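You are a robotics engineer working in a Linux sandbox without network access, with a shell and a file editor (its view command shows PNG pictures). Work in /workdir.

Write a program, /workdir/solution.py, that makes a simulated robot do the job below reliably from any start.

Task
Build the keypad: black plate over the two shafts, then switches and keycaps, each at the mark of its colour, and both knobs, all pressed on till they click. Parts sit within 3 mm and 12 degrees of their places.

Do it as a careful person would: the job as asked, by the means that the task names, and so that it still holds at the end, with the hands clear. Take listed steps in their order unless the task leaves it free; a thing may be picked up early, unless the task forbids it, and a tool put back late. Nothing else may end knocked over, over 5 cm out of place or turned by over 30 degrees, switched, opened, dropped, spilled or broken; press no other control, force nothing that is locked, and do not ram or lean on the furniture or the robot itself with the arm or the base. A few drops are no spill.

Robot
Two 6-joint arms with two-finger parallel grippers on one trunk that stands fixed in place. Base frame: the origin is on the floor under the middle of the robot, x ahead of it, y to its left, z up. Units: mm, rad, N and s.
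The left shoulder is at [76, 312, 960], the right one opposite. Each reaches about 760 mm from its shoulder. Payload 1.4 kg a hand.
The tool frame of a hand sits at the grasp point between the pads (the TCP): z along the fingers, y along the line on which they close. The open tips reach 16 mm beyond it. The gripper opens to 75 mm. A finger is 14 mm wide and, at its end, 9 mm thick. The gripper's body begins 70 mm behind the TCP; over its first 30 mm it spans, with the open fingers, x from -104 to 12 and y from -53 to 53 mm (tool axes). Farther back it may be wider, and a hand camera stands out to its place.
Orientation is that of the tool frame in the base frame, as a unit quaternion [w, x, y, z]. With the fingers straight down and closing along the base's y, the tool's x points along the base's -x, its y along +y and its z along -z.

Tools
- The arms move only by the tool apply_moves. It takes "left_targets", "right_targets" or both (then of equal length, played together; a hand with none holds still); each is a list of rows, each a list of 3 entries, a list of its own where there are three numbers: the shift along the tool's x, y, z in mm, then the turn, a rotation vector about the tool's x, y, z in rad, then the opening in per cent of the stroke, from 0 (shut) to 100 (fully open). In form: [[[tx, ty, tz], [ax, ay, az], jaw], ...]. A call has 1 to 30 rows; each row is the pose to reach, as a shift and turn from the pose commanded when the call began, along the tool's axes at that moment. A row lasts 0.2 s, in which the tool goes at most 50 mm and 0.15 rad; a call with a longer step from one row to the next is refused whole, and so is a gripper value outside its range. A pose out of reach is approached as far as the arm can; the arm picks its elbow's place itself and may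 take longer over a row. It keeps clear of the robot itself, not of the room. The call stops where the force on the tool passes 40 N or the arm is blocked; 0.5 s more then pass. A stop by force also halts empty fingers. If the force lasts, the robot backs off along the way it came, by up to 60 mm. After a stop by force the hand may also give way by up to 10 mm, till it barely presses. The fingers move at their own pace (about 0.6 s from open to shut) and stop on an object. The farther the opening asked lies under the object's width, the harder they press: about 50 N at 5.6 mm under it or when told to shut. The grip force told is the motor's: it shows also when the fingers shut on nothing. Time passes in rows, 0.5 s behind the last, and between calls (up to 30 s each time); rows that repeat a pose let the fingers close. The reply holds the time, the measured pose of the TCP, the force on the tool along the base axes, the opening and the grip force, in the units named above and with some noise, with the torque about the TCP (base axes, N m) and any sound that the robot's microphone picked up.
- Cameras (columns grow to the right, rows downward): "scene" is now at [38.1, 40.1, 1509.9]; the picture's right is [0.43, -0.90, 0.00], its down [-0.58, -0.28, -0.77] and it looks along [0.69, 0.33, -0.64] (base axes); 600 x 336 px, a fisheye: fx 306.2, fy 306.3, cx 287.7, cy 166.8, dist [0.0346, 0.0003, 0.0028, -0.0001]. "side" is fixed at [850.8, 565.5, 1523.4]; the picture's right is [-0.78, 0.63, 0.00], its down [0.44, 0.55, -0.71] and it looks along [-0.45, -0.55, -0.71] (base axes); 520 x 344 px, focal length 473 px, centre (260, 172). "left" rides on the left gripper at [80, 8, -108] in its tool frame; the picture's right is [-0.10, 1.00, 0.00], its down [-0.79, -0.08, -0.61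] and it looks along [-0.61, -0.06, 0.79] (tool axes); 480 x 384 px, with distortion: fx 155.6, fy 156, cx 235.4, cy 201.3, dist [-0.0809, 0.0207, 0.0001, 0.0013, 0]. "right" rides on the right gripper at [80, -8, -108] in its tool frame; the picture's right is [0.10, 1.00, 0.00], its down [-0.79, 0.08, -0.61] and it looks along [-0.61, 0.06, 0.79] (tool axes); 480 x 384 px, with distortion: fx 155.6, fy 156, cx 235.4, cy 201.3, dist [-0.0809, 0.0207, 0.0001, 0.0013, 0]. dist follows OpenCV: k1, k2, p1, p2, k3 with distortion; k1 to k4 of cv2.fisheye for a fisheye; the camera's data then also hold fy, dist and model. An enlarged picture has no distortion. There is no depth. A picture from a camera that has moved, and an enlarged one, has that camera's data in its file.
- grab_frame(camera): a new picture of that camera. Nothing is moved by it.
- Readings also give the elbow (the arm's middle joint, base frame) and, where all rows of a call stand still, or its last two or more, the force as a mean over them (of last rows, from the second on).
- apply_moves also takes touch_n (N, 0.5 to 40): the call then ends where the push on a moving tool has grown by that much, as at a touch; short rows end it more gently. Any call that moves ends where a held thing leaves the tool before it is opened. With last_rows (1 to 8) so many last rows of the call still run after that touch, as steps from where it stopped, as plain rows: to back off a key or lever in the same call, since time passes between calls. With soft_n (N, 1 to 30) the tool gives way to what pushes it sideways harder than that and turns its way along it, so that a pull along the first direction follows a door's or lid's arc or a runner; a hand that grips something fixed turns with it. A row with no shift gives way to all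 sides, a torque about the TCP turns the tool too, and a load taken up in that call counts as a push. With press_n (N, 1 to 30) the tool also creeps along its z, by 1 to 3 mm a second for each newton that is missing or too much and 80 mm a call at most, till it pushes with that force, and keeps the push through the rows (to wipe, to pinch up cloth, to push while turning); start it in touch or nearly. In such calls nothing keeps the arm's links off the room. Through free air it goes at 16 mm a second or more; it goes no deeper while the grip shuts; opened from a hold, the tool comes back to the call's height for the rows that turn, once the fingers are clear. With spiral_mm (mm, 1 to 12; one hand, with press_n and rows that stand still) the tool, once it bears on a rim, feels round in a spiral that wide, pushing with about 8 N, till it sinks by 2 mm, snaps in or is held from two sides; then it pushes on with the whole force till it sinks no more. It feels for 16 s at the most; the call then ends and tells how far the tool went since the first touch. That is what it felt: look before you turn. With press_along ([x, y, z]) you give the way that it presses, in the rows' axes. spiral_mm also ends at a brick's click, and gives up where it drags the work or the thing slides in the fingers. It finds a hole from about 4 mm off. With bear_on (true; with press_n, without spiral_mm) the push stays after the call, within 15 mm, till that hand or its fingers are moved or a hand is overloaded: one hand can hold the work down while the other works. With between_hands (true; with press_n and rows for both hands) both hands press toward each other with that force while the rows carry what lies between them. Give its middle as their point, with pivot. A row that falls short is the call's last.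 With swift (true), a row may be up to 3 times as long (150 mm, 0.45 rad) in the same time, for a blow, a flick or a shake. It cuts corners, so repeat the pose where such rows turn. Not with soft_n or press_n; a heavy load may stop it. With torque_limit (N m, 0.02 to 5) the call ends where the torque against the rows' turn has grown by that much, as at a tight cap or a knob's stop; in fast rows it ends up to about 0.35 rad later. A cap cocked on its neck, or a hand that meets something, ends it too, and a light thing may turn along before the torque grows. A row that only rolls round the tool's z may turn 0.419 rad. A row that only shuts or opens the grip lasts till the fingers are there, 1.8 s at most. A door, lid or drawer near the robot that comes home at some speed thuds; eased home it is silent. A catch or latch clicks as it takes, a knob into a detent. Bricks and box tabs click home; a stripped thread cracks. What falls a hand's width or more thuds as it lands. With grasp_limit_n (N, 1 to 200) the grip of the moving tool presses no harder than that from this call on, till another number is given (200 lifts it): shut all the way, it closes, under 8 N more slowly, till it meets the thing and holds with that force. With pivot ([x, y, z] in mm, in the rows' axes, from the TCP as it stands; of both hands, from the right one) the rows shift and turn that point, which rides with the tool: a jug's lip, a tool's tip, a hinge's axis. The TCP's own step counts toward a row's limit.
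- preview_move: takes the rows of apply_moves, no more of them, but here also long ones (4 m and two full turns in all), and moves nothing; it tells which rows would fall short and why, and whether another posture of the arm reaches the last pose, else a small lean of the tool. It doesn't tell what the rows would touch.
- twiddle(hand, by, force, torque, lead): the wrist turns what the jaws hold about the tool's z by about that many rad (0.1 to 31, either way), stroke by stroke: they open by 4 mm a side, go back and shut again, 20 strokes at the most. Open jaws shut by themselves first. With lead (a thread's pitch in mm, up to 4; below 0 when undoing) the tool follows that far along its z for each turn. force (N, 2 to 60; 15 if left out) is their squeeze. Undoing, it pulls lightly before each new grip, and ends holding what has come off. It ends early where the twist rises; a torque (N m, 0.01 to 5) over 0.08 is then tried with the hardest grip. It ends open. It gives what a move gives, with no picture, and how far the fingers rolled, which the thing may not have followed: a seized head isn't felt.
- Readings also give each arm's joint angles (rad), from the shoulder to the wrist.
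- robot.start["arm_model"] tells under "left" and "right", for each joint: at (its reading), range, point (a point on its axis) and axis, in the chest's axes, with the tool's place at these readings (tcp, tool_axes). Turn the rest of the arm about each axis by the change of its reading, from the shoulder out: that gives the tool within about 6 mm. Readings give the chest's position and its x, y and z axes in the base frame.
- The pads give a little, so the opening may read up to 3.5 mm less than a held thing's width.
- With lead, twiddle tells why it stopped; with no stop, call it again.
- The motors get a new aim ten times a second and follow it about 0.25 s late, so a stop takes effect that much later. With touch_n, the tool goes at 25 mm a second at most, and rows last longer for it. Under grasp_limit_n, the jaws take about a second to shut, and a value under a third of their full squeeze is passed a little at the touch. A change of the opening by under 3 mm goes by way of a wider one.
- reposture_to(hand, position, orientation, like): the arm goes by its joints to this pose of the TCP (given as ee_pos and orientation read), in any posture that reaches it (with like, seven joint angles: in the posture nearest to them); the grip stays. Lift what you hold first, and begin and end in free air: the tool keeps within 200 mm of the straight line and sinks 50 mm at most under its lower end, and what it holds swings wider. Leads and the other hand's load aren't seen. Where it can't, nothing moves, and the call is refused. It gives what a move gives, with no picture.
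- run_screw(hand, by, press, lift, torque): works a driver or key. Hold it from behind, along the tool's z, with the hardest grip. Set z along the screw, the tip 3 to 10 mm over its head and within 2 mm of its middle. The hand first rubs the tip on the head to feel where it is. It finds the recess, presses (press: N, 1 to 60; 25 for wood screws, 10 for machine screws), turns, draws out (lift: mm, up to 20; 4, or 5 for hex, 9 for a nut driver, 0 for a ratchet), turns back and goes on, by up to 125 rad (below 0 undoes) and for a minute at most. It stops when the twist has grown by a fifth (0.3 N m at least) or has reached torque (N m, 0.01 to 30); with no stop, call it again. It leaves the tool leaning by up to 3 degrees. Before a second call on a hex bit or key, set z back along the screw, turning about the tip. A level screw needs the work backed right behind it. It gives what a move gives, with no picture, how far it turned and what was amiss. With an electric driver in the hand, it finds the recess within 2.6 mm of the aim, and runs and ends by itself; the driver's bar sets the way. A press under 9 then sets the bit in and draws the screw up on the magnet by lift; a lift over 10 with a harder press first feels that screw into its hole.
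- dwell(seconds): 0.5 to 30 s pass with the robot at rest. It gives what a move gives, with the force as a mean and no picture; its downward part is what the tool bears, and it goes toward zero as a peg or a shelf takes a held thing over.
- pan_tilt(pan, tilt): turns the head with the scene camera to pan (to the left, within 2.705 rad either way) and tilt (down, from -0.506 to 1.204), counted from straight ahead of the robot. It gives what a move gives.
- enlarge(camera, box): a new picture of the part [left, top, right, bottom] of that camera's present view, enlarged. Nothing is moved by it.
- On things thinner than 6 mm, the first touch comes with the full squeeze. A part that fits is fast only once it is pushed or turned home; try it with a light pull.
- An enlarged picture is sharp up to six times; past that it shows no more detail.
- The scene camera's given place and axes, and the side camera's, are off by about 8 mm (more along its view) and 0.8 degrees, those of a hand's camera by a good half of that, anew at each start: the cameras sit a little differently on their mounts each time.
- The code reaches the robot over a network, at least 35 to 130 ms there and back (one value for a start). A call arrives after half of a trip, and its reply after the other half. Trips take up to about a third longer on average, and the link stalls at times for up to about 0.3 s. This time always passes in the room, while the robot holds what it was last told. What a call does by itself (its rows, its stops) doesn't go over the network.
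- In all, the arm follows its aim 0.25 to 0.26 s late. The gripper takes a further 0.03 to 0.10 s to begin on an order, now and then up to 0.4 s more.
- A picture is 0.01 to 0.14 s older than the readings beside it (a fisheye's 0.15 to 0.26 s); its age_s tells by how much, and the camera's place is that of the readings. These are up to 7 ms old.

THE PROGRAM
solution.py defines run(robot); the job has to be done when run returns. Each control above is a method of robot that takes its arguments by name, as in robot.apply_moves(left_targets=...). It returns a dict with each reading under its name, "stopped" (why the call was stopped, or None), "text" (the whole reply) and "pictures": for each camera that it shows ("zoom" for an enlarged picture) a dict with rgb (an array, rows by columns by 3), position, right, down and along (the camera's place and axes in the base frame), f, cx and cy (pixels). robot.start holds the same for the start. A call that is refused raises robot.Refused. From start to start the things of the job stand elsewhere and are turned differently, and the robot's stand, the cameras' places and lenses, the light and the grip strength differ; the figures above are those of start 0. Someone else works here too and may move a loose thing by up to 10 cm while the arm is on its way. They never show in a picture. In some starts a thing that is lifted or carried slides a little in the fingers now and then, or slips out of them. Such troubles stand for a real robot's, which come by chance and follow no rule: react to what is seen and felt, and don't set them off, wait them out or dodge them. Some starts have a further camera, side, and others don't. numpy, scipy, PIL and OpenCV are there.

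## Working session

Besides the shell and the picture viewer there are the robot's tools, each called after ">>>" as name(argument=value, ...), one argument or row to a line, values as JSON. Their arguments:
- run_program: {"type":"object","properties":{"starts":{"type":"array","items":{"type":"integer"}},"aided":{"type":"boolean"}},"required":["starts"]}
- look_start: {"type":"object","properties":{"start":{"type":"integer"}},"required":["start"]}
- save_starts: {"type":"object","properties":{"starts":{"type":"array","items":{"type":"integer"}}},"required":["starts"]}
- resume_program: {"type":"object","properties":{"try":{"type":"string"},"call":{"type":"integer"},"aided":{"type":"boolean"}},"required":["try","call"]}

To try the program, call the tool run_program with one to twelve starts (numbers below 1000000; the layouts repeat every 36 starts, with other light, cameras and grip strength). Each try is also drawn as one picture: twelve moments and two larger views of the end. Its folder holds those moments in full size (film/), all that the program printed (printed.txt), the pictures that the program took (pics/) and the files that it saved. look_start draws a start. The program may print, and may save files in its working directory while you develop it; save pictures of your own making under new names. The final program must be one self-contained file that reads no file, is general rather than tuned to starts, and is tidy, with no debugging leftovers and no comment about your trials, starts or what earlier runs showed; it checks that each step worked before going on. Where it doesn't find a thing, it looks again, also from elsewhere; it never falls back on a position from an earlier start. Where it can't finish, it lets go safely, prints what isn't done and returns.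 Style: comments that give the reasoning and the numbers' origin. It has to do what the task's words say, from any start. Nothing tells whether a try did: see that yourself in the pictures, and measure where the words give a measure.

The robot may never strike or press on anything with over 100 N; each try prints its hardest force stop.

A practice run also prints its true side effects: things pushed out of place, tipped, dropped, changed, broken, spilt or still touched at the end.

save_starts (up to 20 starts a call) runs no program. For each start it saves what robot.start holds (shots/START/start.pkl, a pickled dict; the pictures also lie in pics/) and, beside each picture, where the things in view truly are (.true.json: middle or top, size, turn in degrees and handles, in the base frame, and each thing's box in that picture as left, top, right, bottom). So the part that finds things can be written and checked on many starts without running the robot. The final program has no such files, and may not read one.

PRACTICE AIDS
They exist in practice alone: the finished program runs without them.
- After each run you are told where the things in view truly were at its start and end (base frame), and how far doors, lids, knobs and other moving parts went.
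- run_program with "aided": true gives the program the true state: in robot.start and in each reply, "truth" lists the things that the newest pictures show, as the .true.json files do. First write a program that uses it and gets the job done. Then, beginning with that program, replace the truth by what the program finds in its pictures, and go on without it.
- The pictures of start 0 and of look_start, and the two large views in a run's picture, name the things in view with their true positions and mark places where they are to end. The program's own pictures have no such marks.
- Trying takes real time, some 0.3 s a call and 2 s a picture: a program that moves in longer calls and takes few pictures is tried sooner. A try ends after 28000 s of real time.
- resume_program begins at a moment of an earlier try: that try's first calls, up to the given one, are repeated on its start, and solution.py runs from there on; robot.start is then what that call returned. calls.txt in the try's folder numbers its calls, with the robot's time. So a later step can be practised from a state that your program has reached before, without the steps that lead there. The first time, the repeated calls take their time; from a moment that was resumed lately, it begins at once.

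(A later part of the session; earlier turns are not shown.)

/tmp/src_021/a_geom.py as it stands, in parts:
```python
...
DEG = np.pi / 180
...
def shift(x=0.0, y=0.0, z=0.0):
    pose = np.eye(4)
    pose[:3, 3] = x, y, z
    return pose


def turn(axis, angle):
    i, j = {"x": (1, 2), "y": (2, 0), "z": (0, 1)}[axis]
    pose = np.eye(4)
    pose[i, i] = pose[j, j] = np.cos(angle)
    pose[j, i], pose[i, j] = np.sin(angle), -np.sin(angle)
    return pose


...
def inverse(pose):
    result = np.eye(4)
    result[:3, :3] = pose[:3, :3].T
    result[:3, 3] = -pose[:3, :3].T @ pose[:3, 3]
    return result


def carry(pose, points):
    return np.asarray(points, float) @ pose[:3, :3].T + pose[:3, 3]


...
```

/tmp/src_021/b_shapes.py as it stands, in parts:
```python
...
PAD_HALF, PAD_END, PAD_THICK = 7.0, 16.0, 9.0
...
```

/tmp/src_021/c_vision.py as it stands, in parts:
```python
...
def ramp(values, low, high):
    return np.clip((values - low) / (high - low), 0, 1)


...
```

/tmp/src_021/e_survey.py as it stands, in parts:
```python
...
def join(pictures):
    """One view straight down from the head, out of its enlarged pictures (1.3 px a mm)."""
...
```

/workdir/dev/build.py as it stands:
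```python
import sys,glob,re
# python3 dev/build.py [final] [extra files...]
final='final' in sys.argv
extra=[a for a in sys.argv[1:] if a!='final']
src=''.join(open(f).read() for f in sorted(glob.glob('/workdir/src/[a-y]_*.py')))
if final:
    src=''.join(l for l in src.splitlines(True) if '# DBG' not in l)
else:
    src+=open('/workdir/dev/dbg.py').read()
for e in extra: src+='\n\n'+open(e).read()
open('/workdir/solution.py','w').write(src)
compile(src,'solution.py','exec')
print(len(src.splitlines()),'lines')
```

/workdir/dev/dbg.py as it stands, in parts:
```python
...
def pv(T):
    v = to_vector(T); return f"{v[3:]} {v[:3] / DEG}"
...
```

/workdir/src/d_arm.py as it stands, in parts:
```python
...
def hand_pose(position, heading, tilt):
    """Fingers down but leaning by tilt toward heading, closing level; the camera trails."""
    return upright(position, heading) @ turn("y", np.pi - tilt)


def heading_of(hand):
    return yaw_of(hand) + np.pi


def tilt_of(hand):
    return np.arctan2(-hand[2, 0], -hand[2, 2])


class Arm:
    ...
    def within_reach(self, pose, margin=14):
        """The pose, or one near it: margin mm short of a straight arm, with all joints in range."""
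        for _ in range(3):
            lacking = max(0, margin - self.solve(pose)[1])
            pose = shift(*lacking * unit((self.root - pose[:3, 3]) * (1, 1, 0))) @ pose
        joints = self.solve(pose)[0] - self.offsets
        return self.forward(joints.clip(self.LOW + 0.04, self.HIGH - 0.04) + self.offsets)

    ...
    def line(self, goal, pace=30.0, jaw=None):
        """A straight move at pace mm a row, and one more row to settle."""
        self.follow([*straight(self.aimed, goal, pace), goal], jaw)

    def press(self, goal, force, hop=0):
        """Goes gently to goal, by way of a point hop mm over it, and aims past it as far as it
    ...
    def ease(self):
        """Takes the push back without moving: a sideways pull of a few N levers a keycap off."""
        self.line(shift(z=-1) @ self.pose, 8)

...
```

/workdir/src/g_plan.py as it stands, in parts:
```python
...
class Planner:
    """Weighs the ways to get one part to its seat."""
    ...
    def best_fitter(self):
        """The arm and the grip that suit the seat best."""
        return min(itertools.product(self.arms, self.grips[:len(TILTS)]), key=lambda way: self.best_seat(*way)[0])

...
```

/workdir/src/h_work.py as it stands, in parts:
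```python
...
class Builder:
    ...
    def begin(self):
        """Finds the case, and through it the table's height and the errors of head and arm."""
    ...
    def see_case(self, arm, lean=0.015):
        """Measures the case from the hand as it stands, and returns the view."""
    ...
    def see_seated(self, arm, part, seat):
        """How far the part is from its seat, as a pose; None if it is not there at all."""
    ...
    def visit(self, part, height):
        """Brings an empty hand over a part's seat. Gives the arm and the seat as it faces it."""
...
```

```bash
cd /workdir && grep -n "heard\|CHECK\|^plan" runs/023_start0/log.txt | sed 's/  */ /g' | cut -c1-150 | tail -42; n=$(grep -n "CHECK blue keycap" runs/023_start0/log.txt | sed -n 2p | cut -d: -f1); sed -n "$((n-2)),$((n+22))p" runs/023_start0/log.txt | cut -c1-170
```

```text
282:plan blue switch left 28.04 1.65 seat 1.27 [42. 0. -2.5] [ 0. 0. 90.] -3.98 0.0
318: call left 12 at [585.07 89.68 798.88] F [-6. 1.5 8.6] 14.1 t=302.9 {'heard': 'snap'} miss [ 28.01 -11.98 46.23] [ 2.96 -6.95 -1.32]
326: CHECK blue switch [-0.26 -0.16 -0.17] [-0.03 0.99 0.3 ] 0.96 False
327:plan red keycap left 27.68 3.2 seat 2.83 [-42. 0. 14.5] [ 0. 0. 90.] -3.98 0.0
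375: call left 10 at [582.62 173.96 806.9 ] F [-2.6 0.9 15.1] 17.1 t=355.6 {'heard': 'snap'} miss [ 49.13 -11.38 65.33] [ 3.17 -11.85 -1.21]
383: CHECK red keycap [ 0.35 -0.03 -0.1 ] [ 0.25 -0.97 -1.23] 0.77 False
384:plan yellow keycap left -19.52 5.02 seat 3.55 [-14. 0. 14.5] [ 0. 0. 180.] 2.78 0.0
420: call left 10 at [590.08 145.92 809.81] F [-5.4 1.2 3.2] 17.3 t=398.5 {'heard': 'snap'} miss [ 5.71 -4.76 15.62] [2.04 1.36 0.51]
428: CHECK yellow keycap [-0.67 -0.03 1.48] [-0.52 0.46 -0.52] 0.7 False
429:plan relay green keycap right 15.27 0.02 direct 11.77
458:plan relay green keycap right 15.27 0.02 direct 11.82
489:plan green keycap left 22.0 5.65 seat 5.5 [14. 0. 14.5] [ 0. 0. 90.] -3.08 0.0
535: call left 11 at [589.57 117.22 806.99] F [-5.7 2.4 7.3] 17.1 t=562.6 {'heard': 'snap'} miss [26.2 -7.34 40.43] [ 2.02 -6.89 -0.56]
539: call left 4 at [591.32 116.23 812.25] F [-1.9 0.7 1.1] 21.9 t=566.6 {'heard': 'pop, pop'}
543: CHECK green keycap [ 0.41 0.29 -0.07] [ 0.76 -2.06 -0.83] 0.89 False
544:plan blue keycap left 28.35 6.05 seat 5.38 [42. 0. 14.5] [ 0. 0. 90.] -3.98 0.0
583: call left 8 at [587.46 90.91 812.15] F [-0.3 -0.3 1.7] 17.3 t=606.4 {'heard': 'snap'} miss [ 8.81 -3.35 16.22] [ 1.06 -2.59 -0.53]
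591: CHECK blue keycap [ 0.16 -0.27 1.18] [-0.3 -1.15 -0.5 ] 0.86 False
592:plan knob left 22.04 0.36 seat 0.15 [-76. 0. 5.] [ 0. 0. 30.] -3.08 0.0
632: call left 19 at [582.52 210.63 801.87] F [3.5 0.3 3.7] 20.5 t=657.8 {'heard': 'snap'} miss [11.88 -0.88 13.33] [-1.69 -2.31 0.95]
640: CHECK knob [ 1.02 -0.47 -1.46] [0.97 1.76 0.02] 0.85 False
641:plan knob left 33.11 4.21 seat 2.31 [76. 0. 5.] [ 0. 0. 30.] -4.71 0.0
672: call left 12 at [588.98 59. 802.56] F [ 2.7 -0.8 4.1] 20.2 t=698.1 {'heard': 'snap'} miss [ 9.65 -5.72 15.34] [-0.8 -2.44 0.66]
680: CHECK knob [-0.22 -0.02 -0.33] [ 0.75 0.03 -0. ] 0.75 False
688: CHECK red keycap [ 1.41 -0.8 1.36] [ 0.17 -0.05 -0.68] 0.84 False
696: CHECK red keycap [-0.37 0.12 1.41] [-0.22 0.77 -0.28] 0.88 False
704: CHECK red keycap [-0.21 0.16 1.13] [-0.09 0.5 -0.48] 0.89 False
709: CHECK yellow keycap [-0.28 -0.11 1.72] [ 0.09 -0.03 -0.14] 0.84 False
717: CHECK yellow keycap [-0.47 0.21 2.43] [-0.43 0.48 0.08] 0.78 False
725: CHECK yellow keycap [-0.59 0.11 1.49] [-0.55 0.5 0.41] 0.77 False
730: CHECK green keycap [ 0.01 -0.05 -0.32] [ 0.28 0.52 -1.26] 0.78 False
738: CHECK green keycap [-0.03 0.04 0.2 ] [ 0.22 0.77 -1.23] 0.87 False
746: CHECK green keycap [ 0.08 -0.01 -2.15] [-0.04 0.96 -1.1 ] 0.89 False
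751: CHECK blue keycap [-0.5 0. 1.53] [ 0.12 0.86 -0.5 ] 0.9 False
759: CHECK blue keycap [-0.23 0.14 0.72] [ 0.13 0.9 -0.49] 0.9 False
767: CHECK blue keycap [-0.34 0. 0.51] [-0.22 1.07 -0.36] 0.82 False
774: CHECK knob [ 1.08 -0.4 -2.01] [0.98 2.09 0. ] 0.92 False
782: CHECK knob [0.26 0.22 0.15] [1.39 0.42 0.01] 0.39 False
790: CHECK knob [ 1.12 -0.46 -1.79] [1.22 2.05 0.01] 0.83 False
796: CHECK knob [ 1.01 0.25 -1.47] [0.17 2.05 0.03] 0.67 False
804: CHECK knob [ 0.52 0.06 -0.75] [-1.01 0.81 0.01] 0.73 False
812: CHECK knob [ 0.64 0.1 -0.82] [-1. 0.8 0. ] 0.77 False
case [588.06 129.86 778.9 ] [ -0.27  -0.6  -88.28] 0.95 206 
part blue keycap [589.27  87.54 795.35] [-1.19  1.04 91.21] moved [-0.5   0.    1.53] [ 0.12  0.86 -0.5 ] 0.9 207 
  CHECK blue keycap [-0.5   0.    1.53] [ 0.12  0.86 -0.5 ] 0.9 False
  call left 5 at [589.08  90.94 832.27] F [-8.8  2.3  1. ] 0.2 t=798.5      miss [-0.07 -0.69  1.67] [ 0.27  0.16 -0.08]
  call left 4 at [588.72  91.84 823.61] F [-11.9   1.1   0.3] 0.2 t=800.0      miss [-0.41  0.22 -2.03] [-0.01  0.15 -0.32]
  call left 17 at [589.42  91.45 820.76] F [5.4 0.1 9.3] 0.2 t=804.0      miss [ 18.67 -10.89  48.76] [4.08 4.82 3.  ]
  call left 8 at [588.14  90.75 820.76] F [10.3 -1.7 -1.4] 0.2 t=806.2      miss [-1.31 -0.7   0.9 ] [-0.81  0.16 -0.14]
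  call left 4 at [577.53  94.35 841.4 ] F [ 8.3 -0.8 -0.7] 0.2 t=807.6      miss [-1.08 -1.45 -6.27] [-0.26 -0.34  0.03]
case [588.49 130.13 779.89] [ -0.07  -0.03 -88.27] 1.0 208 
part blue keycap [589.64  87.93 795.17] [-0.66  0.88 91.24] moved [-0.23  0.14  0.72] [ 0.13  0.9  -0.49] 0.9 209 
  CHECK blue keycap [-0.23  0.14  0.72] [ 0.13  0.9  -0.49] 0.9 False
  call left 4 at [593.43  91.94 838.73] F [-5.1  1.1  0.2] 0.2 t=809.5      miss [3.68 0.27 8.45] [ 1.44 -0.11  0.57]
  call left 6 at [589.1   92.36 824.43] F [ 4.9 -0.6  0. ] 0.2 t=811.3      miss [-0.56  0.68 -1.05] [ 0.01 -0.52 -0.31]
  call left 24 at [588.81  93.31 818.38] F [-8.   1.2 14.8] 0.2 t=816.7      miss [ 30.78 -16.02  74.45] [6.72 8.3  4.45]
  call left 12 at [589.7   91.97 824.14] F [-7.3  1.8  1.4] 0.2 t=819.7      miss [ 0.79 -1.3   6.8 ] [0.06 1.36 0.26]
  call left 4 at [574.52  98.14 833.47] F [-2.  -0.2 -0.3] 0.2 t=821.1      miss [ -4.03   2.11 -14.19] [-1.25 -0.88 -0.56]
case [587.73 129.96 779.75] [ -0.09  -0.07 -88.28] 1.0 210 
part blue keycap [589.    87.67 794.83] [-1.1   0.74 91.35] moved [-0.34  0.    0.51] [-0.22  1.07 -0.36] 0.82 211 
  CHECK blue keycap [-0.34  0.    0.51] [-0.22  1.07 -0.36] 0.82 False
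  call left 3 at [571.45  97.52 855.87] F [-3.2  0.7 -1.3] 0.2 t=823.7      miss [-0.07 -2.14  1.34] [ 0.18 -0.13  0.13]
  call left 30 at [584.68 207.88 857.04] F [-9.  0. -1.] 74.9 t=831.0      miss [ 0.83 -0.74  2.48] [-0.33  0.15 -0.19]
  call left 1 at [584.79 207.98 857.24] F [-2.7  0.3 -0.5] 74.9 t=831.8      miss [ 0.93 -0.64  2.68] [-0.33  0.15 -0.19]
  call left 2 at [584.92 208.78 847.53] F [ 6.3 -1.1  0.8] 74.9 t=832.8      miss [1.07 0.17 1.47] [-0.4   0.09  0.25]
case [588.1  133.26 779.27] [  0.14   0.18 -87.97] 0.99 212 
part knob [585.65 208.08 782.53] [  2.13   1.55 -57.96] moved [ 1.08 -0.4  -2.01] [0.98 2.09 0.  ] 0.92 213 
```

```bash
cd /workdir && cat > dev/x9.py <<'EOF'
class Wrap:
    def __init__(self, robot):
        self.r = robot; pics = {}
        for c in ("left", "right"):
            rep = robot.grab_frame(camera=c); pics[c] = rep["pictures"][c]
        self.start = {**robot.start, "pictures": pics}
    def __getattr__(self, n): return getattr(self.r, n)
def tr(robot, tag, keys=("blue", "green")):
    rep = robot.grab_frame(camera="scene")
    print(tag, "|", "; ".join(f"{t['name']} {np.round(t.get('centre', t.get('top', [0,0,0])), 1).tolist()}" for t in rep["truth"] if any(k in t["name"] for k in keys)))
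    return rep["truth"]
def run(robot):
    robot = Wrap(robot)
    B = Builder(robot); B.begin(); bench = B.bench
    for p in bench.parts: p.placed = p.home = True; p.pose = None
    print([t for t in tr(robot, "start") if "blue" in t["name"]])
    part = next(p for p in bench.parts if p.name == "blue keycap")
    arm, seat = B.visit(part, 40)
    heading, tilt = heading_of(arm.pose), tilt_of(arm.pose)
    for force in (6, 10, 16, 22, 28):
        error = B.see_seated(arm, part, seat)
        hand = hand_pose((0, 0, 0), heading, tilt)
        edge = np.copysign(PAD_HALF - 2, tilt) * ramp(abs(tilt), 0, 8 * DEG)
        top = carry(bench.case @ part.seat, (0, 0, part.top + error[2, 3]))
        hand[:3, 3] = top - carry(hand, (edge, 0, PAD_END))
        arm.line(shift(z=8) @ hand, 8, 0)
        arm.line(shift(z=3) @ hand, 3)
        arm.press(shift(z=-2) @ hand, force)
        print("pushed", force, arm.force[:3], "tip", carry(inverse(bench.case @ part.seat) @ arm.pose, (7, 0, PAD_END)), arm.clicks, arm.pops)
        tr(robot, "  during")
        im = robot.enlarge(camera="side", box=[0, 0, 520, 344]) if False else None
        arm.ease()
        arm.line(arm.within_reach(shift(z=25) @ hand), 10)
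        tr(robot, "  after")
        if arm.clicks: break
EOF
python3 dev/build.py dev/x9.py
```

```text
1852 lines
```

>>> resume_program(
  try="023_start0",
  call=610,
  aided=true,
)

```text
start 0: the program ran to its end; ended at 973 s after 51 calls; force stops 0; side effects: none; picture: runs/026_start0/film.png
truly, at the start (base frame, mm): keypad case middle [586.0, 129.0, 778.0], turned -88.0 degrees; black switch plate middle [435.0, 64.0, 774.0], turned -98.0 degrees; red key switch middle [487.0, 219.0, 771.0], turned 105.0 degrees; yellow key switch middle [516.0, 176.0, 771.0], turned -143.0 degrees; green key switch middle [442.0, 195.0, 771.0], turned -37.0 degrees; blue key switch middle [519.0, 290.0, 771.0], turned 125.0 degrees; red keycap middle [439.0, -148.0, 765.0], turned 131.0 degrees; yellow keycap middle [503.0, 18.0, 765.0], turned 168.0 degrees; green keycap middle [540.0, -179.0, 765.0], turned -52.0 degrees; blue keycap middle [536.0, -30.0, 765.0], turned -82.0 degrees; silver knob middle [605.0, -14.0, 768.0], turned -108.0 degrees; silver knob middle [494.0, -64.0, 768.0], turned -87.0 degrees; plate rest middle [435.0, 64.0, 766.0], turned -98.0 degrees
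truly, at the end (base frame, mm): keypad case middle [578.0, 131.0, 778.0], turned -86.0 degrees; black switch plate middle [586.0, 131.0, 782.0], turned -86.0 degrees; red key switch middle [583.0, 173.0, 788.0], turned -177.0 degrees; yellow key switch middle [585.0, 145.0, 788.0], turned -177.0 degrees; green key switch middle [586.0, 117.0, 788.0], turned 3.0 degrees; blue key switch middle [588.0, 89.0, 788.0], turned -176.0 degrees; red keycap middle [583.0, 173.0, 800.0], turned -177.0 degrees; yellow keycap middle [584.0, 157.0, 795.0], turned -177.0 degrees; green keycap middle [586.0, 117.0, 800.0], turned 2.0 degrees; blue keycap middle [588.0, 89.0, 800.0], turned -86.0 degrees; silver knob middle [649.0, 0.0, 768.0], turned 53.0 degrees; silver knob middle [580.0, 207.0, 793.0], turned -105.0 degrees; folded glasses middle [678.0, 120.0, 781.0], turned -86.0 degrees; plate rest middle [437.0, 62.0, 766.0], turned -99.0 degrees; power bank middle [765.0, 20.0, 772.0], turned -90.0 degrees; glasses case middle [730.0, 300.0, 780.0], turned -80.0 degrees
start | green key switch [586.0, 117.0, 788.0]; blue key switch [588.0, 89.0, 788.0]; green keycap [586.0, 117.0, 800.0]; blue keycap [588.0, 89.0, 801.0]
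[{'name': 'blue key switch', 'centre': [588.0, 89.0, 788.0], 'size': [16.0, 16.0, 21.0], 'yaw': -176.0, 'tilt': 0, 'foot_top_z': [778.0, 799.0]}, {'name': 'blue keycap', 'centre': [588.0, 89.0, 801.0], 'size': [18.0, 18.0, 11.0], 'yaw': -87.0, 'tilt': 0, 'foot_top_z': [796.0, 807.0]}]
pushed 6 [-2.8  1.2  5.6] tip [10.24 -1.43 13.48] 0 0
  during | green key switch [586.0, 117.0, 788.0]; blue key switch [588.0, 89.0, 788.0]; green keycap [586.0, 117.0, 800.0]; blue keycap [588.0, 89.0, 801.0]
  after | green key switch [586.0, 117.0, 788.0]; blue key switch [588.0, 89.0, 788.0]; green keycap [586.0, 117.0, 800.0]; blue keycap [588.0, 89.0, 801.0]
pushed 10 [0.1 0.6 7.8] tip [10.42 -0.1  11.08] 1 0
  during | green key switch [586.0, 117.0, 788.0]; blue key switch [588.0, 89.0, 788.0]; green keycap [586.0, 117.0, 800.0]; blue keycap [588.0, 89.0, 800.0]
  after | green key switch [586.0, 117.0, 788.0]; blue key switch [588.0, 89.0, 788.0]; green keycap [586.0, 117.0, 800.0]; blue keycap [588.0, 89.0, 800.0]
```

```bash
cd /workdir && ls runs/023_start0 | grep -v fit_ ; ls runs/023_start0/pics | tail -5; ls runs/023_start0/film | tail -16; cat runs/023_start0/printed.txt
```

```text
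calls.txt
film
film.png
log.txt
pics
press.pkl
printed.txt
solution.py
texts.txt
views.pkl
653_zoom.png
659_zoom.json
659_zoom.png
660_zoom.json
660_zoom.png
00_0s.png
01_41s.png
02_73s.png
03_111s.png
04_162s.png
05_207s.png
06_291s.png
07_361s.png
08_502s.png
09_694s.png
10_769s.png
11_897s.png
Setback: the green switch was lost from sight.
The keypad is built.
```

```bash
cd /workdir && cat > dev/x10.py <<'EOF'
class Wrap:
    def __init__(self, robot):
        self.r = robot; pics = {}
        for c in ("left", "right"):
            rep = robot.grab_frame(camera=c); pics[c] = rep["pictures"][c]
        self.start = {**robot.start, "pictures": pics}
    def __getattr__(self, n): return getattr(self.r, n)
def tr(robot, tag, keys=("blue", "green")):
    rep = robot.grab_frame(camera="scene")
    print(tag, "|", "; ".join(f"{t['name'][:1]}{t['name'][-3:]} {[int(v) for v in t['centre']]} {t['foot_top_z'][0]:.0f} t{t['tilt']}" for t in rep["truth"] if any(k in t["name"] for k in keys)))
    return rep["truth"]
def run(robot):
    robot = Wrap(robot)
    B = Builder(robot); B.begin(); bench = B.bench
    for p in bench.parts: p.placed = p.home = True; p.pose = None
    part = next(p for p in bench.parts if p.name == "blue keycap")
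    arm, seat = B.visit(part, 40)
    heading, tilt = heading_of(arm.pose), tilt_of(arm.pose)
    _, grip = Planner(bench, [arm], part, []).best_fitter()
    def push():
        c = arm.clicks
        for force in (10, 16, 22):
            error = B.see_seated(arm, part, seat)
            if error is None: print("not seen"); return
            hand = hand_pose((0, 0, 0), heading, tilt)
            edge = np.copysign(PAD_HALF - 2, tilt) * ramp(abs(tilt), 0, 8 * DEG)
            top = carry(bench.case @ part.seat, (0, 0, part.top + error[2, 3]))
            hand[:3, 3] = top - carry(hand, (edge, 0, PAD_END))
            arm.line(shift(z=8) @ hand, 8, 0)
            arm.line(shift(z=3) @ hand, 3)
            arm.press(shift(z=-2) @ hand, force)
            f = arm.force[:3]
            arm.ease()
            arm.line(arm.within_reach(shift(z=25) @ hand), 10)
            tr(robot, f"pushed {force} {f} c{arm.clicks} p{arm.pops}")
            if arm.clicks > c: break
    push()
    for way in ((0, 1, 0), (1, 0, 0)):
        for h in (20, 14, 12):
            B.see_case(arm)
            arm.line(shift(z=h) @ bench.case @ seat @ grip.pose, 6, 23)
        for _ in range(3):
            B.see_case(arm)
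            arm.line(shift(z=2) @ bench.case @ seat @ grip.pose, 4)
            B.see_case(arm)
            e = (inverse(bench.case @ seat @ grip.pose) @ arm.pose)[:3, 3]
            if abs(e[1]) < 1.2 and abs(e[2]) < 4: break
        arm.grip(0); print(" grip", arm.opening, arm.clicks, arm.pops)
        at, p = arm.pose, arm.pops
        for k in range(1, 7):
            arm.press(at @ shift(*np.array(way) * 2.5 * k), 5)
            print("  lever", way, k, (inverse(at) @ arm.pose)[:3, 3], arm.force, arm.clicks, arm.pops)
            if arm.pops > p: break
        tr(robot, " levered")
        arm.press(at, 2); arm.ease(); tr(robot, f" back c{arm.clicks} p{arm.pops}")
        arm.grip(19.5); print(" open", arm.opening, arm.clicks, arm.pops)
        arm.line(shift(z=35) @ arm.pose, 10)
        tr(robot, " left")
        push()
EOF
python3 dev/build.py dev/x10.py
```

```text
1876 lines
```

>>> resume_program(
  try="023_start0",
  call=610,
  aided=true,
)

```text
start 0: the program ran to its end; ended at 1103 s after 143 calls; force stops 0; side effects: none; picture: runs/027_start0/film.png
truly, at the start (base frame, mm): keypad case middle [586.0, 129.0, 778.0], turned -88.0 degrees; black switch plate middle [435.0, 64.0, 774.0], turned -98.0 degrees; red key switch middle [487.0, 219.0, 771.0], turned 105.0 degrees; yellow key switch middle [516.0, 176.0, 771.0], turned -143.0 degrees; green key switch middle [442.0, 195.0, 771.0], turned -37.0 degrees; blue key switch middle [519.0, 290.0, 771.0], turned 125.0 degrees; red keycap middle [439.0, -148.0, 765.0], turned 131.0 degrees; yellow keycap middle [503.0, 18.0, 765.0], turned 168.0 degrees; green keycap middle [540.0, -179.0, 765.0], turned -52.0 degrees; blue keycap middle [536.0, -30.0, 765.0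], turned -82.0 degrees; silver knob middle [605.0, -14.0, 768.0], turned -108.0 degrees; silver knob middle [494.0, -64.0, 768.0], turned -87.0 degrees; plate rest middle [435.0, 64.0, 766.0], turned -98.0 degrees
truly, at the end (base frame, mm): keypad case middle [578.0, 131.0, 778.0], turned -86.0 degrees; black switch plate middle [586.0, 131.0, 782.0], turned -86.0 degrees; red key switch middle [583.0, 173.0, 788.0], turned -177.0 degrees; yellow key switch middle [585.0, 145.0, 788.0], turned -177.0 degrees; green key switch middle [586.0, 117.0, 788.0], turned 3.0 degrees; blue key switch middle [588.0, 89.0, 788.0], turned -176.0 degrees; red keycap middle [583.0, 173.0, 800.0], turned -177.0 degrees; yellow keycap middle [584.0, 157.0, 795.0], turned -177.0 degrees; green keycap middle [586.0, 117.0, 800.0], turned 2.0 degrees; blue keycap middle [588.0, 89.0, 800.0], turned -85.0 degrees; silver knob middle [649.0, 0.0, 768.0], turned 53.0 degrees; silver knob middle [580.0, 207.0, 793.0], turned -105.0 degrees; folded glasses middle [678.0, 120.0, 781.0], turned -86.0 degrees; plate rest middle [437.0, 62.0, 766.0], turned -99.0 degrees; power bank middle [765.0, 20.0, 772.0], turned -90.0 degrees; glasses case middle [730.0, 300.0, 780.0], turned -80.0 degrees
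.06] 1 0
  lever (0, 1, 0) 3 [-0.25  2.03  1.44] [ 5.1  -0.5   4.5   0.03  0.05  0.02] 1 0
  lever (0, 1, 0) 4 [-0.1   2.44  1.55] [ 5.4  -0.6   3.7   0.05  0.05  0.03] 1 0
  lever (0, 1, 0) 5 [-0.11  3.04  1.48] [ 5.7  -0.8   3.5   0.04  0.04 -0.01] 1 0
  lever (0, 1, 0) 6 [-0.3   3.93  1.57] [ 3.6   0.3   3.3  -0.03  0.01 -0.05] 1 0
 levered | gtch [586, 117, 788] 778 t0; btch [588, 89, 788] 777 t1; gcap [586, 117, 800] 795 t0; bcap [588, 89, 800] 794 t1
 back c1 p0 | gtch [586, 117, 788] 778 t0; btch [588, 89, 788] 777 t1; gcap [586, 117, 800] 795 t0; bcap [588, 89, 800] 794 t2
 open 19.9 1 0
 left | gtch [586, 117, 788] 778 t0; btch [588, 89, 788] 778 t0; gcap [586, 117, 800] 795 t0; bcap [588, 89, 800] 795 t0
pushed 10 [ 1.3 -0.3  9.2] c1 p0 | gtch [586, 117, 788] 778 t0; btch [588, 89, 788] 778 t0; gcap [586, 117, 800] 795 t0; bcap [588, 89, 800] 795 t0
pushed 16 [ 5.3  1.1 14. ] c1 p0 | gtch [586, 117, 788] 778 t0; btch [588, 89, 788] 778 t0; gcap [586, 117, 800] 795 t0; bcap [588, 89, 800] 795 t0
pushed 22 [ 2.4  1.8 19.9] c1 p0 | gtch [586, 117, 788] 778 t0; btch [588, 89, 788] 778 t0; gcap [586, 117, 800] 795 t0; bcap [588, 89, 800] 795 t0
 grip 16.7 1 0
  lever (1, 0, 0) 1 [-0.52  0.31  1.07] [-1.1   0.5   4.1   0.01 -0.01  0.02] 1 0
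  lever (1, 0, 0) 2 [-0.25  0.52  1.16] [-5.3   2.2   3.6  -0.04 -0.03  0.  ] 1 0
  lever (1, 0, 0) 3 [-0.02  0.43  1.13] [-4.5   2.8   3.9  -0.06 -0.05 -0.06] 1 0
  lever (1, 0, 0) 4 [0.31 0.35 1.1 ] [-5.1   2.9   3.6  -0.06 -0.04  0.03] 1 0
  lever (1, 0, 0) 5 [0.37 0.46 1.23] [-8.5   3.7   3.   -0.1  -0.06 -0.02] 1 0
  lever (1, 0, 0) 6 [ 1.74 -0.48  0.76] [11.1   1.8   4.   -0.03  0.02 -0.08] 1 0
 levered | gtch [586, 117, 788] 778 t0; btch [588, 89, 788] 777 t1; gcap [586, 117, 800] 795 t0; bcap [589, 89, 800] 794 t3
 back c1 p0 | gtch [586, 117, 788] 778 t0; btch [588, 89, 788] 777 t1; gcap [586, 117, 800] 795 t0; bcap [589, 89, 800] 794 t3
 open 19.9 1 0
 left | gtch [586, 117, 788] 778 t0; btch [588, 89, 788] 778 t0; gcap [586, 117, 800] 795 t0; bcap [588, 89, 800] 795 t0
pushed 10 [-4.3  1.6  7.9] c1 p0 | gtch [586, 117, 788] 778 t0; btch [588, 89, 788] 778 t0; gcap [586, 117, 800] 795 t0; bcap [588, 89, 800] 795 t0
pushed 16 [-1.3  2.3 12.9] c1 p0 | gtch [586, 117, 788] 778 t0; btch [588, 89, 788] 778 t0; gcap [586, 117, 800] 795 t0; bcap [588, 89, 800] 795 t0
pushed 22 [-4.6  3.  17.8] c1 p0 | gtch [586, 117, 788] 778 t0; btch [588, 89, 788] 778 t0; gcap [586, 117, 800] 795 t0; bcap [588, 89, 800] 795 t0
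```

```bash
cd /workdir && cat runs/027_start0/printed.txt | cut -c1-220; grep heard runs/027_start0/log.txt | cut -c1-140
```

```text
pushed 10 [-3.2  1.7  8.4] c0 p0 | gtch [586, 117, 788] 778 t0; btch [588, 89, 788] 778 t0; gcap [586, 117, 800] 795 t0; bcap [588, 89, 801] 796 t0
pushed 16 [ 2.7  0.9 12.9] c1 p0 | gtch [586, 117, 788] 778 t0; btch [588, 89, 788] 778 t0; gcap [586, 117, 800] 795 t0; bcap [588, 89, 800] 795 t0
 grip 17.2 1 0
  lever (0, 1, 0) 1 [-0.9   0.58  0.89] [-0.6   0.    4.3  -0.02 -0.06  0.02] 1 0
  lever (0, 1, 0) 2 [-0.73  1.09  0.9 ] [ 4.9  -1.    3.7   0.06  0.02  0.06] 1 0
  lever (0, 1, 0) 3 [-0.25  2.03  1.44] [ 5.1  -0.5   4.5   0.03  0.05  0.02] 1 0
  lever (0, 1, 0) 4 [-0.1   2.44  1.55] [ 5.4  -0.6   3.7   0.05  0.05  0.03] 1 0
  lever (0, 1, 0) 5 [-0.11  3.04  1.48] [ 5.7  -0.8   3.5   0.04  0.04 -0.01] 1 0
  lever (0, 1, 0) 6 [-0.3   3.93  1.57] [ 3.6   0.3   3.3  -0.03  0.01 -0.05] 1 0
 levered | gtch [586, 117, 788] 778 t0; btch [588, 89, 788] 777 t1; gcap [586, 117, 800] 795 t0; bcap [588, 89, 800] 794 t1
 back c1 p0 | gtch [586, 117, 788] 778 t0; btch [588, 89, 788] 777 t1; gcap [586, 117, 800] 795 t0; bcap [588, 89, 800] 794 t2
 open 19.9 1 0
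 left | gtch [586, 117, 788] 778 t0; btch [588, 89, 788] 778 t0; gcap [586, 117, 800] 795 t0; bcap [588, 89, 800] 795 t0
pushed 10 [ 1.3 -0.3  9.2] c1 p0 | gtch [586, 117, 788] 778 t0; btch [588, 89, 788] 778 t0; gcap [586, 117, 800] 795 t0; bcap [588, 89, 800] 795 t0
pushed 16 [ 5.3  1.1 14. ] c1 p0 | gtch [586, 117, 788] 778 t0; btch [588, 89, 788] 778 t0; gcap [586, 117, 800] 795 t0; bcap [588, 89, 800] 795 t0
pushed 22 [ 2.4  1.8 19.9] c1 p0 | gtch [586, 117, 788] 778 t0; btch [588, 89, 788] 778 t0; gcap [586, 117, 800] 795 t0; bcap [588, 89, 800] 795 t0
 grip 16.7 1 0
  lever (1, 0, 0) 1 [-0.52  0.31  1.07] [-1.1   0.5   4.1   0.01 -0.01  0.02] 1 0
  lever (1, 0, 0) 2 [-0.25  0.52  1.16] [-5.3   2.2   3.6  -0.04 -0.03  0.  ] 1 0
  lever (1, 0, 0) 3 [-0.02  0.43  1.13] [-4.5   2.8   3.9  -0.06 -0.05 -0.06] 1 0
  lever (1, 0, 0) 4 [0.31 0.35 1.1 ] [-5.1   2.9   3.6  -0.06 -0.04  0.03] 1 0
  lever (1, 0, 0) 5 [0.37 0.46 1.23] [-8.5   3.7   3.   -0.1  -0.06 -0.02] 1 0
  lever (1, 0, 0) 6 [ 1.74 -0.48  0.76] [11.1   1.8   4.   -0.03  0.02 -0.08] 1 0
 levered | gtch [586, 117, 788] 778 t0; btch [588, 89, 788] 777 t1; gcap [586, 117, 800] 795 t0; bcap [589, 89, 800] 794 t3
 back c1 p0 | gtch [586, 117, 788] 778 t0; btch [588, 89, 788] 777 t1; gcap [586, 117, 800] 795 t0; bcap [589, 89, 800] 794 t3
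 open 19.9 1 0
 left | gtch [586, 117, 788] 778 t0; btch [588, 89, 788] 778 t0; gcap [586, 117, 800] 795 t0; bcap [588, 89, 800] 795 t0
pushed 10 [-4.3  1.6  7.9] c1 p0 | gtch [586, 117, 788] 778 t0; btch [588, 89, 788] 778 t0; gcap [586, 117, 800] 795 t0; bcap [588, 89, 800] 795 t0
pushed 16 [-1.3  2.3 12.9] c1 p0 | gtch [586, 117, 788] 778 t0; btch [588, 89, 788] 778 t0; gcap [586, 117, 800] 795 t0; bcap [588, 89, 800] 795 t0
pushed 22 [-4.6  3.  17.8] c1 p0 | gtch [586, 117, 788] 778 t0; btch [588, 89, 788] 778 t0; gcap [586, 117, 800] 795 t0; bcap [588, 89, 800] 795 t0
  call left 23 at [583.54  91.4  817.2 ] F [ 2.7  0.9 12.9] 0.1 t=971.0 {'heard': 'snap'}     miss [ 33.44 -17.45  68.27] [7.42 8.57 2.83]
```

```bash
cd /workdir && python3 - <<'EOF'
s=open('dev/x10.py').read()
s=s.replace("for way in ((0, 1, 0), (1, 0, 0)):","for way in ('z', 'x', 'y'):")
s=s.replace("""            arm.press(at @ shift(*np.array(way) * 2.5 * k), 5)
""","""            c = bench.case @ seat
            arm.line(shift(z=1) @ c @ turn(way, (4 if way == 'z' else 3) * k * DEG) @ inverse(c) @ at, 3)
""")
s=s.replace("(inverse(at) @ arm.pose)[:3, 3], arm.force,","pv(inverse(at) @ arm.pose), arm.force,")
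s=s.replace("        push()\n","        if arm.pops > p: push()\n")
s=s.replace("arm.press(at, 2); arm.ease()","arm.line(at, 3); arm.ease()")
open('dev/x10.py','w').write(s)
EOF
python3 dev/build.py dev/x10.py
```

```text
1877 lines
```

>>> resume_program(
  try="023_start0",
  call=610,
  aided=true,
)

```text
start 0: the program ran to its end; ended at 1044 s after 120 calls; force stops 0; side effects: none; picture: runs/028_start0/film.png
truly, at the start (base frame, mm): keypad case middle [586.0, 129.0, 778.0], turned -88.0 degrees; black switch plate middle [435.0, 64.0, 774.0], turned -98.0 degrees; red key switch middle [487.0, 219.0, 771.0], turned 105.0 degrees; yellow key switch middle [516.0, 176.0, 771.0], turned -143.0 degrees; green key switch middle [442.0, 195.0, 771.0], turned -37.0 degrees; blue key switch middle [519.0, 290.0, 771.0], turned 125.0 degrees; red keycap middle [439.0, -148.0, 765.0], turned 131.0 degrees; yellow keycap middle [503.0, 18.0, 765.0], turned 168.0 degrees; green keycap middle [540.0, -179.0, 765.0], turned -52.0 degrees; blue keycap middle [536.0, -30.0, 765.0], turned -82.0 degrees; silver knob middle [605.0, -14.0, 768.0], turned -108.0 degrees; silver knob middle [494.0, -64.0, 768.0], turned -87.0 degrees; plate rest middle [435.0, 64.0, 766.0], turned -98.0 degrees
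truly, at the end (base frame, mm): keypad case middle [576.0, 131.0, 778.0], turned -87.0 degrees; black switch plate middle [583.0, 132.0, 782.0], turned -87.0 degrees; red key switch middle [581.0, 173.0, 788.0], turned -178.0 degrees; yellow key switch middle [582.0, 146.0, 788.0], turned -177.0 degrees; green key switch middle [584.0, 118.0, 788.0], turned 3.0 degrees; blue key switch middle [585.0, 90.0, 788.0], turned -176.0 degrees; red keycap middle [581.0, 173.0, 800.0], turned -178.0 degrees; yellow keycap middle [582.0, 157.0, 795.0], turned -178.0 degrees; green keycap middle [584.0, 118.0, 800.0], turned 1.0 degrees; blue keycap middle [585.0, 90.0, 800.0], turned -84.0 degrees; silver knob middle [649.0, 0.0, 768.0], turned 53.0 degrees; silver knob middle [579.0, 207.0, 793.0], turned -106.0 degrees; folded glasses middle [678.0, 120.0, 781.0], turned -86.0 degrees; plate rest middle [437.0, 62.0, 766.0], turned -99.0 degrees; power bank middle [765.0, 20.0, 772.0], turned -90.0 degrees; glasses case middle [730.0, 300.0, 780.0], turned -80.0 degrees
 lever z 5 [-1.63 -0.77 -0.86] [ 2.84  0.65 -5.55] [ 5.7  -1.1   0.2   0.06  0.13 -0.35] 1 0
  lever z 6 [-1.72 -0.77 -0.9 ] [ 2.78  0.56 -5.64] [ 3.3  -1.6  -0.2   0.05  0.08 -0.34] 1 0
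 levered | gtch [587, 118, 788] 777 t1; btch [590, 90, 788] 778 t0; gcap [587, 118, 800] 794 t2; bcap [590, 90, 800] 795 t1
 back c1 p0 | gtch [587, 118, 788] 778 t0; btch [590, 90, 788] 778 t0; gcap [587, 118, 800] 795 t0; bcap [590, 90, 800] 795 t0
 open 19.8 1 0
 left | gtch [587, 118, 788] 778 t0; btch [590, 90, 788] 778 t0; gcap [587, 118, 800] 795 t0; bcap [590, 90, 800] 795 t0
 grip 17.2 1 0
  lever x 1 [ 1.86 -6.51 -3.33] [-1.14 -0.26 -0.53] [-5.7   1.2  -0.4  -0.08 -0.11  0.07] 1 0
  lever x 2 [-0.29 -4.48 -0.57] [-1.73 -0.45 -0.87] [ 1.5  -0.7  -0.6   0.07 -0.02  0.07] 1 0
  lever x 3 [-0.42 -4.97 -2.65] [-1.81 -0.04 -0.98] [ 1.7  -1.2   0.1   0.12 -0.16  0.08] 1 0
  lever x 4 [-0.79 -3.03 -0.4 ] [-2.36 -0.13 -1.07] [-1.6   0.3  -0.2   0.02 -0.13  0.07] 1 0
  lever x 5 [ 1.97 -5.11 -3.96] [-1.53  0.14 -0.69] [ 5.3  -1.5   0.4   0.11 -0.11  0.06] 1 0
  lever x 6 [-1.12 -2.85 -0.72] [-2.28 -0.05 -1.06] [-1.4  -0.3  -0.3   0.06 -0.14  0.04] 1 0
 levered | gtch [586, 118, 788] 778 t0; btch [588, 90, 788] 778 t0; gcap [586, 118, 800] 795 t0; bcap [588, 90, 800] 795 t2
 back c1 p0 | gtch [585, 118, 788] 778 t0; btch [588, 90, 788] 778 t0; gcap [585, 118, 800] 795 t0; bcap [588, 90, 800] 795 t1
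 open 19.6 1 0
 left | gtch [584, 118, 788] 778 t0; btch [586, 90, 788] 778 t0; gcap [584, 118, 800] 795 t0; bcap [586, 90, 800] 795 t0
 grip 16.5 1 0
  lever y 1 [-1.69 -0.57 -1.34] [-0.1   2.33 -0.41] [14.1  -2.3  -0.3   0.18  0.03  0.05] 1 0
  lever y 2 [-2.7   0.08 -1.22] [ 0.03  5.84 -0.23] [ 5.4   0.1   1.6   0.19 -0.01  0.07] 1 0
  lever y 3 [-3.66  0.11 -1.43] [ 0.04  9.04 -0.32] [ 5.2  -0.9   1.1   0.2   0.05  0.1 ] 1 0
  lever y 4 [-4.63  0.16 -1.68] [-0.08 11.68 -0.17] [4.7  0.4  0.5  0.19 0.1  0.14] 1 0
  lever y 5 [-5.3   0.48 -1.87] [ 0.12 15.17  0.09] [ 5.6   0.1  -0.6   0.24  0.09  0.08] 1 0
  lever y 6 [-6.15  0.22 -2.11] [-0.24 17.82 -0.22] [ 9.   -0.9   0.1   0.27  0.15  0.06] 1 0
 levered | gtch [584, 118, 788] 778 t0; btch [586, 90, 788] 778 t0; gcap [584, 118, 800] 795 t0; bcap [585, 90, 800] 795 t1
 back c1 p0 | gtch [584, 118, 788] 778 t0; btch [586, 90, 788] 778 t0; gcap [584, 118, 800] 795 t0; bcap [586, 89, 800] 795 t1
 open 19.6 1 0
 left | gtch [584, 118, 788] 778 t0; btch [585, 90, 788] 778 t0; gcap [584, 118, 800] 795 t0; bcap [585, 90, 800] 795 t0
```

```bash
cd /workdir && cat runs/028_start0/printed.txt | sed 's/  */ /g' | cut -c1-180 | head -24; grep heard runs/028_start0/log.txt | cut -c1-110
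```

```text
pushed 10 [1.4 1. 8.3] c0 p0 | gtch [586, 117, 788] 778 t0; btch [588, 89, 788] 778 t0; gcap [586, 117, 800] 795 t0; bcap [588, 89, 801] 796 t0
pushed 16 [-9.5 3.3 12.2] c1 p0 | gtch [586, 117, 788] 778 t0; btch [588, 89, 788] 778 t0; gcap [586, 117, 800] 795 t0; bcap [588, 89, 800] 795 t0
 grip 17.0 1 0
 lever z 1 [0.22 0.4 0.21] [ 0.88 0.31 -2.99] [ 5.2 -1.4 0.9 0.1 -0.07 -0.11] 1 0
 lever z 2 [-0.87 -0.51 -0.39] [ 2.62 0.55 -5.67] [ 5.6 -1. 0.1 0.09 0.13 -0.39] 1 0
 lever z 3 [-0.78 -0.51 -0.36] [ 2.62 0.55 -5.67] [ 6.5 -0.2 1.5 0.04 0.12 -0.35] 1 0
 lever z 4 [-1.12 -0.54 -0.56] [ 2.84 0.65 -5.55] [ 4.6 -0.2 0.6 0. 0.07 -0.36] 1 0
 lever z 5 [-1.63 -0.77 -0.86] [ 2.84 0.65 -5.55] [ 5.7 -1.1 0.2 0.06 0.13 -0.35] 1 0
 lever z 6 [-1.72 -0.77 -0.9 ] [ 2.78 0.56 -5.64] [ 3.3 -1.6 -0.2 0.05 0.08 -0.34] 1 0
 levered | gtch [587, 118, 788] 777 t1; btch [590, 90, 788] 778 t0; gcap [587, 118, 800] 794 t2; bcap [590, 90, 800] 795 t1
 back c1 p0 | gtch [587, 118, 788] 778 t0; btch [590, 90, 788] 778 t0; gcap [587, 118, 800] 795 t0; bcap [590, 90, 800] 795 t0
 open 19.8 1 0
 left | gtch [587, 118, 788] 778 t0; btch [590, 90, 788] 778 t0; gcap [587, 118, 800] 795 t0; bcap [590, 90, 800] 795 t0
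 grip 17.2 1 0
 lever x 1 [ 1.86 -6.51 -3.33] [-1.14 -0.26 -0.53] [-5.7 1.2 -0.4 -0.08 -0.11 0.07] 1 0
 lever x 2 [-0.29 -4.48 -0.57] [-1.73 -0.45 -0.87] [ 1.5 -0.7 -0.6 0.07 -0.02 0.07] 1 0
 lever x 3 [-0.42 -4.97 -2.65] [-1.81 -0.04 -0.98] [ 1.7 -1.2 0.1 0.12 -0.16 0.08] 1 0
 lever x 4 [-0.79 -3.03 -0.4 ] [-2.36 -0.13 -1.07] [-1.6 0.3 -0.2 0.02 -0.13 0.07] 1 0
 lever x 5 [ 1.97 -5.11 -3.96] [-1.53 0.14 -0.69] [ 5.3 -1.5 0.4 0.11 -0.11 0.06] 1 0
 lever x 6 [-1.12 -2.85 -0.72] [-2.28 -0.05 -1.06] [-1.4 -0.3 -0.3 0.06 -0.14 0.04] 1 0
 levered | gtch [586, 118, 788] 778 t0; btch [588, 90, 788] 778 t0; gcap [586, 118, 800] 795 t0; bcap [588, 90, 800] 795 t2
 back c1 p0 | gtch [585, 118, 788] 778 t0; btch [588, 90, 788] 778 t0; gcap [585, 118, 800] 795 t0; bcap [588, 90, 800] 795 t1
 open 19.6 1 0
 left | gtch [584, 118, 788] 778 t0; btch [586, 90, 788] 778 t0; gcap [584, 118, 800] 795 t0; bcap [586, 90, 800] 795 t0
  call left 25 at [581.59  91.39 817.01] F [-9.5  3.3 12.2] 0.0 t=974.4 {'heard': 'snap'}     miss [ 31.08 -17
```

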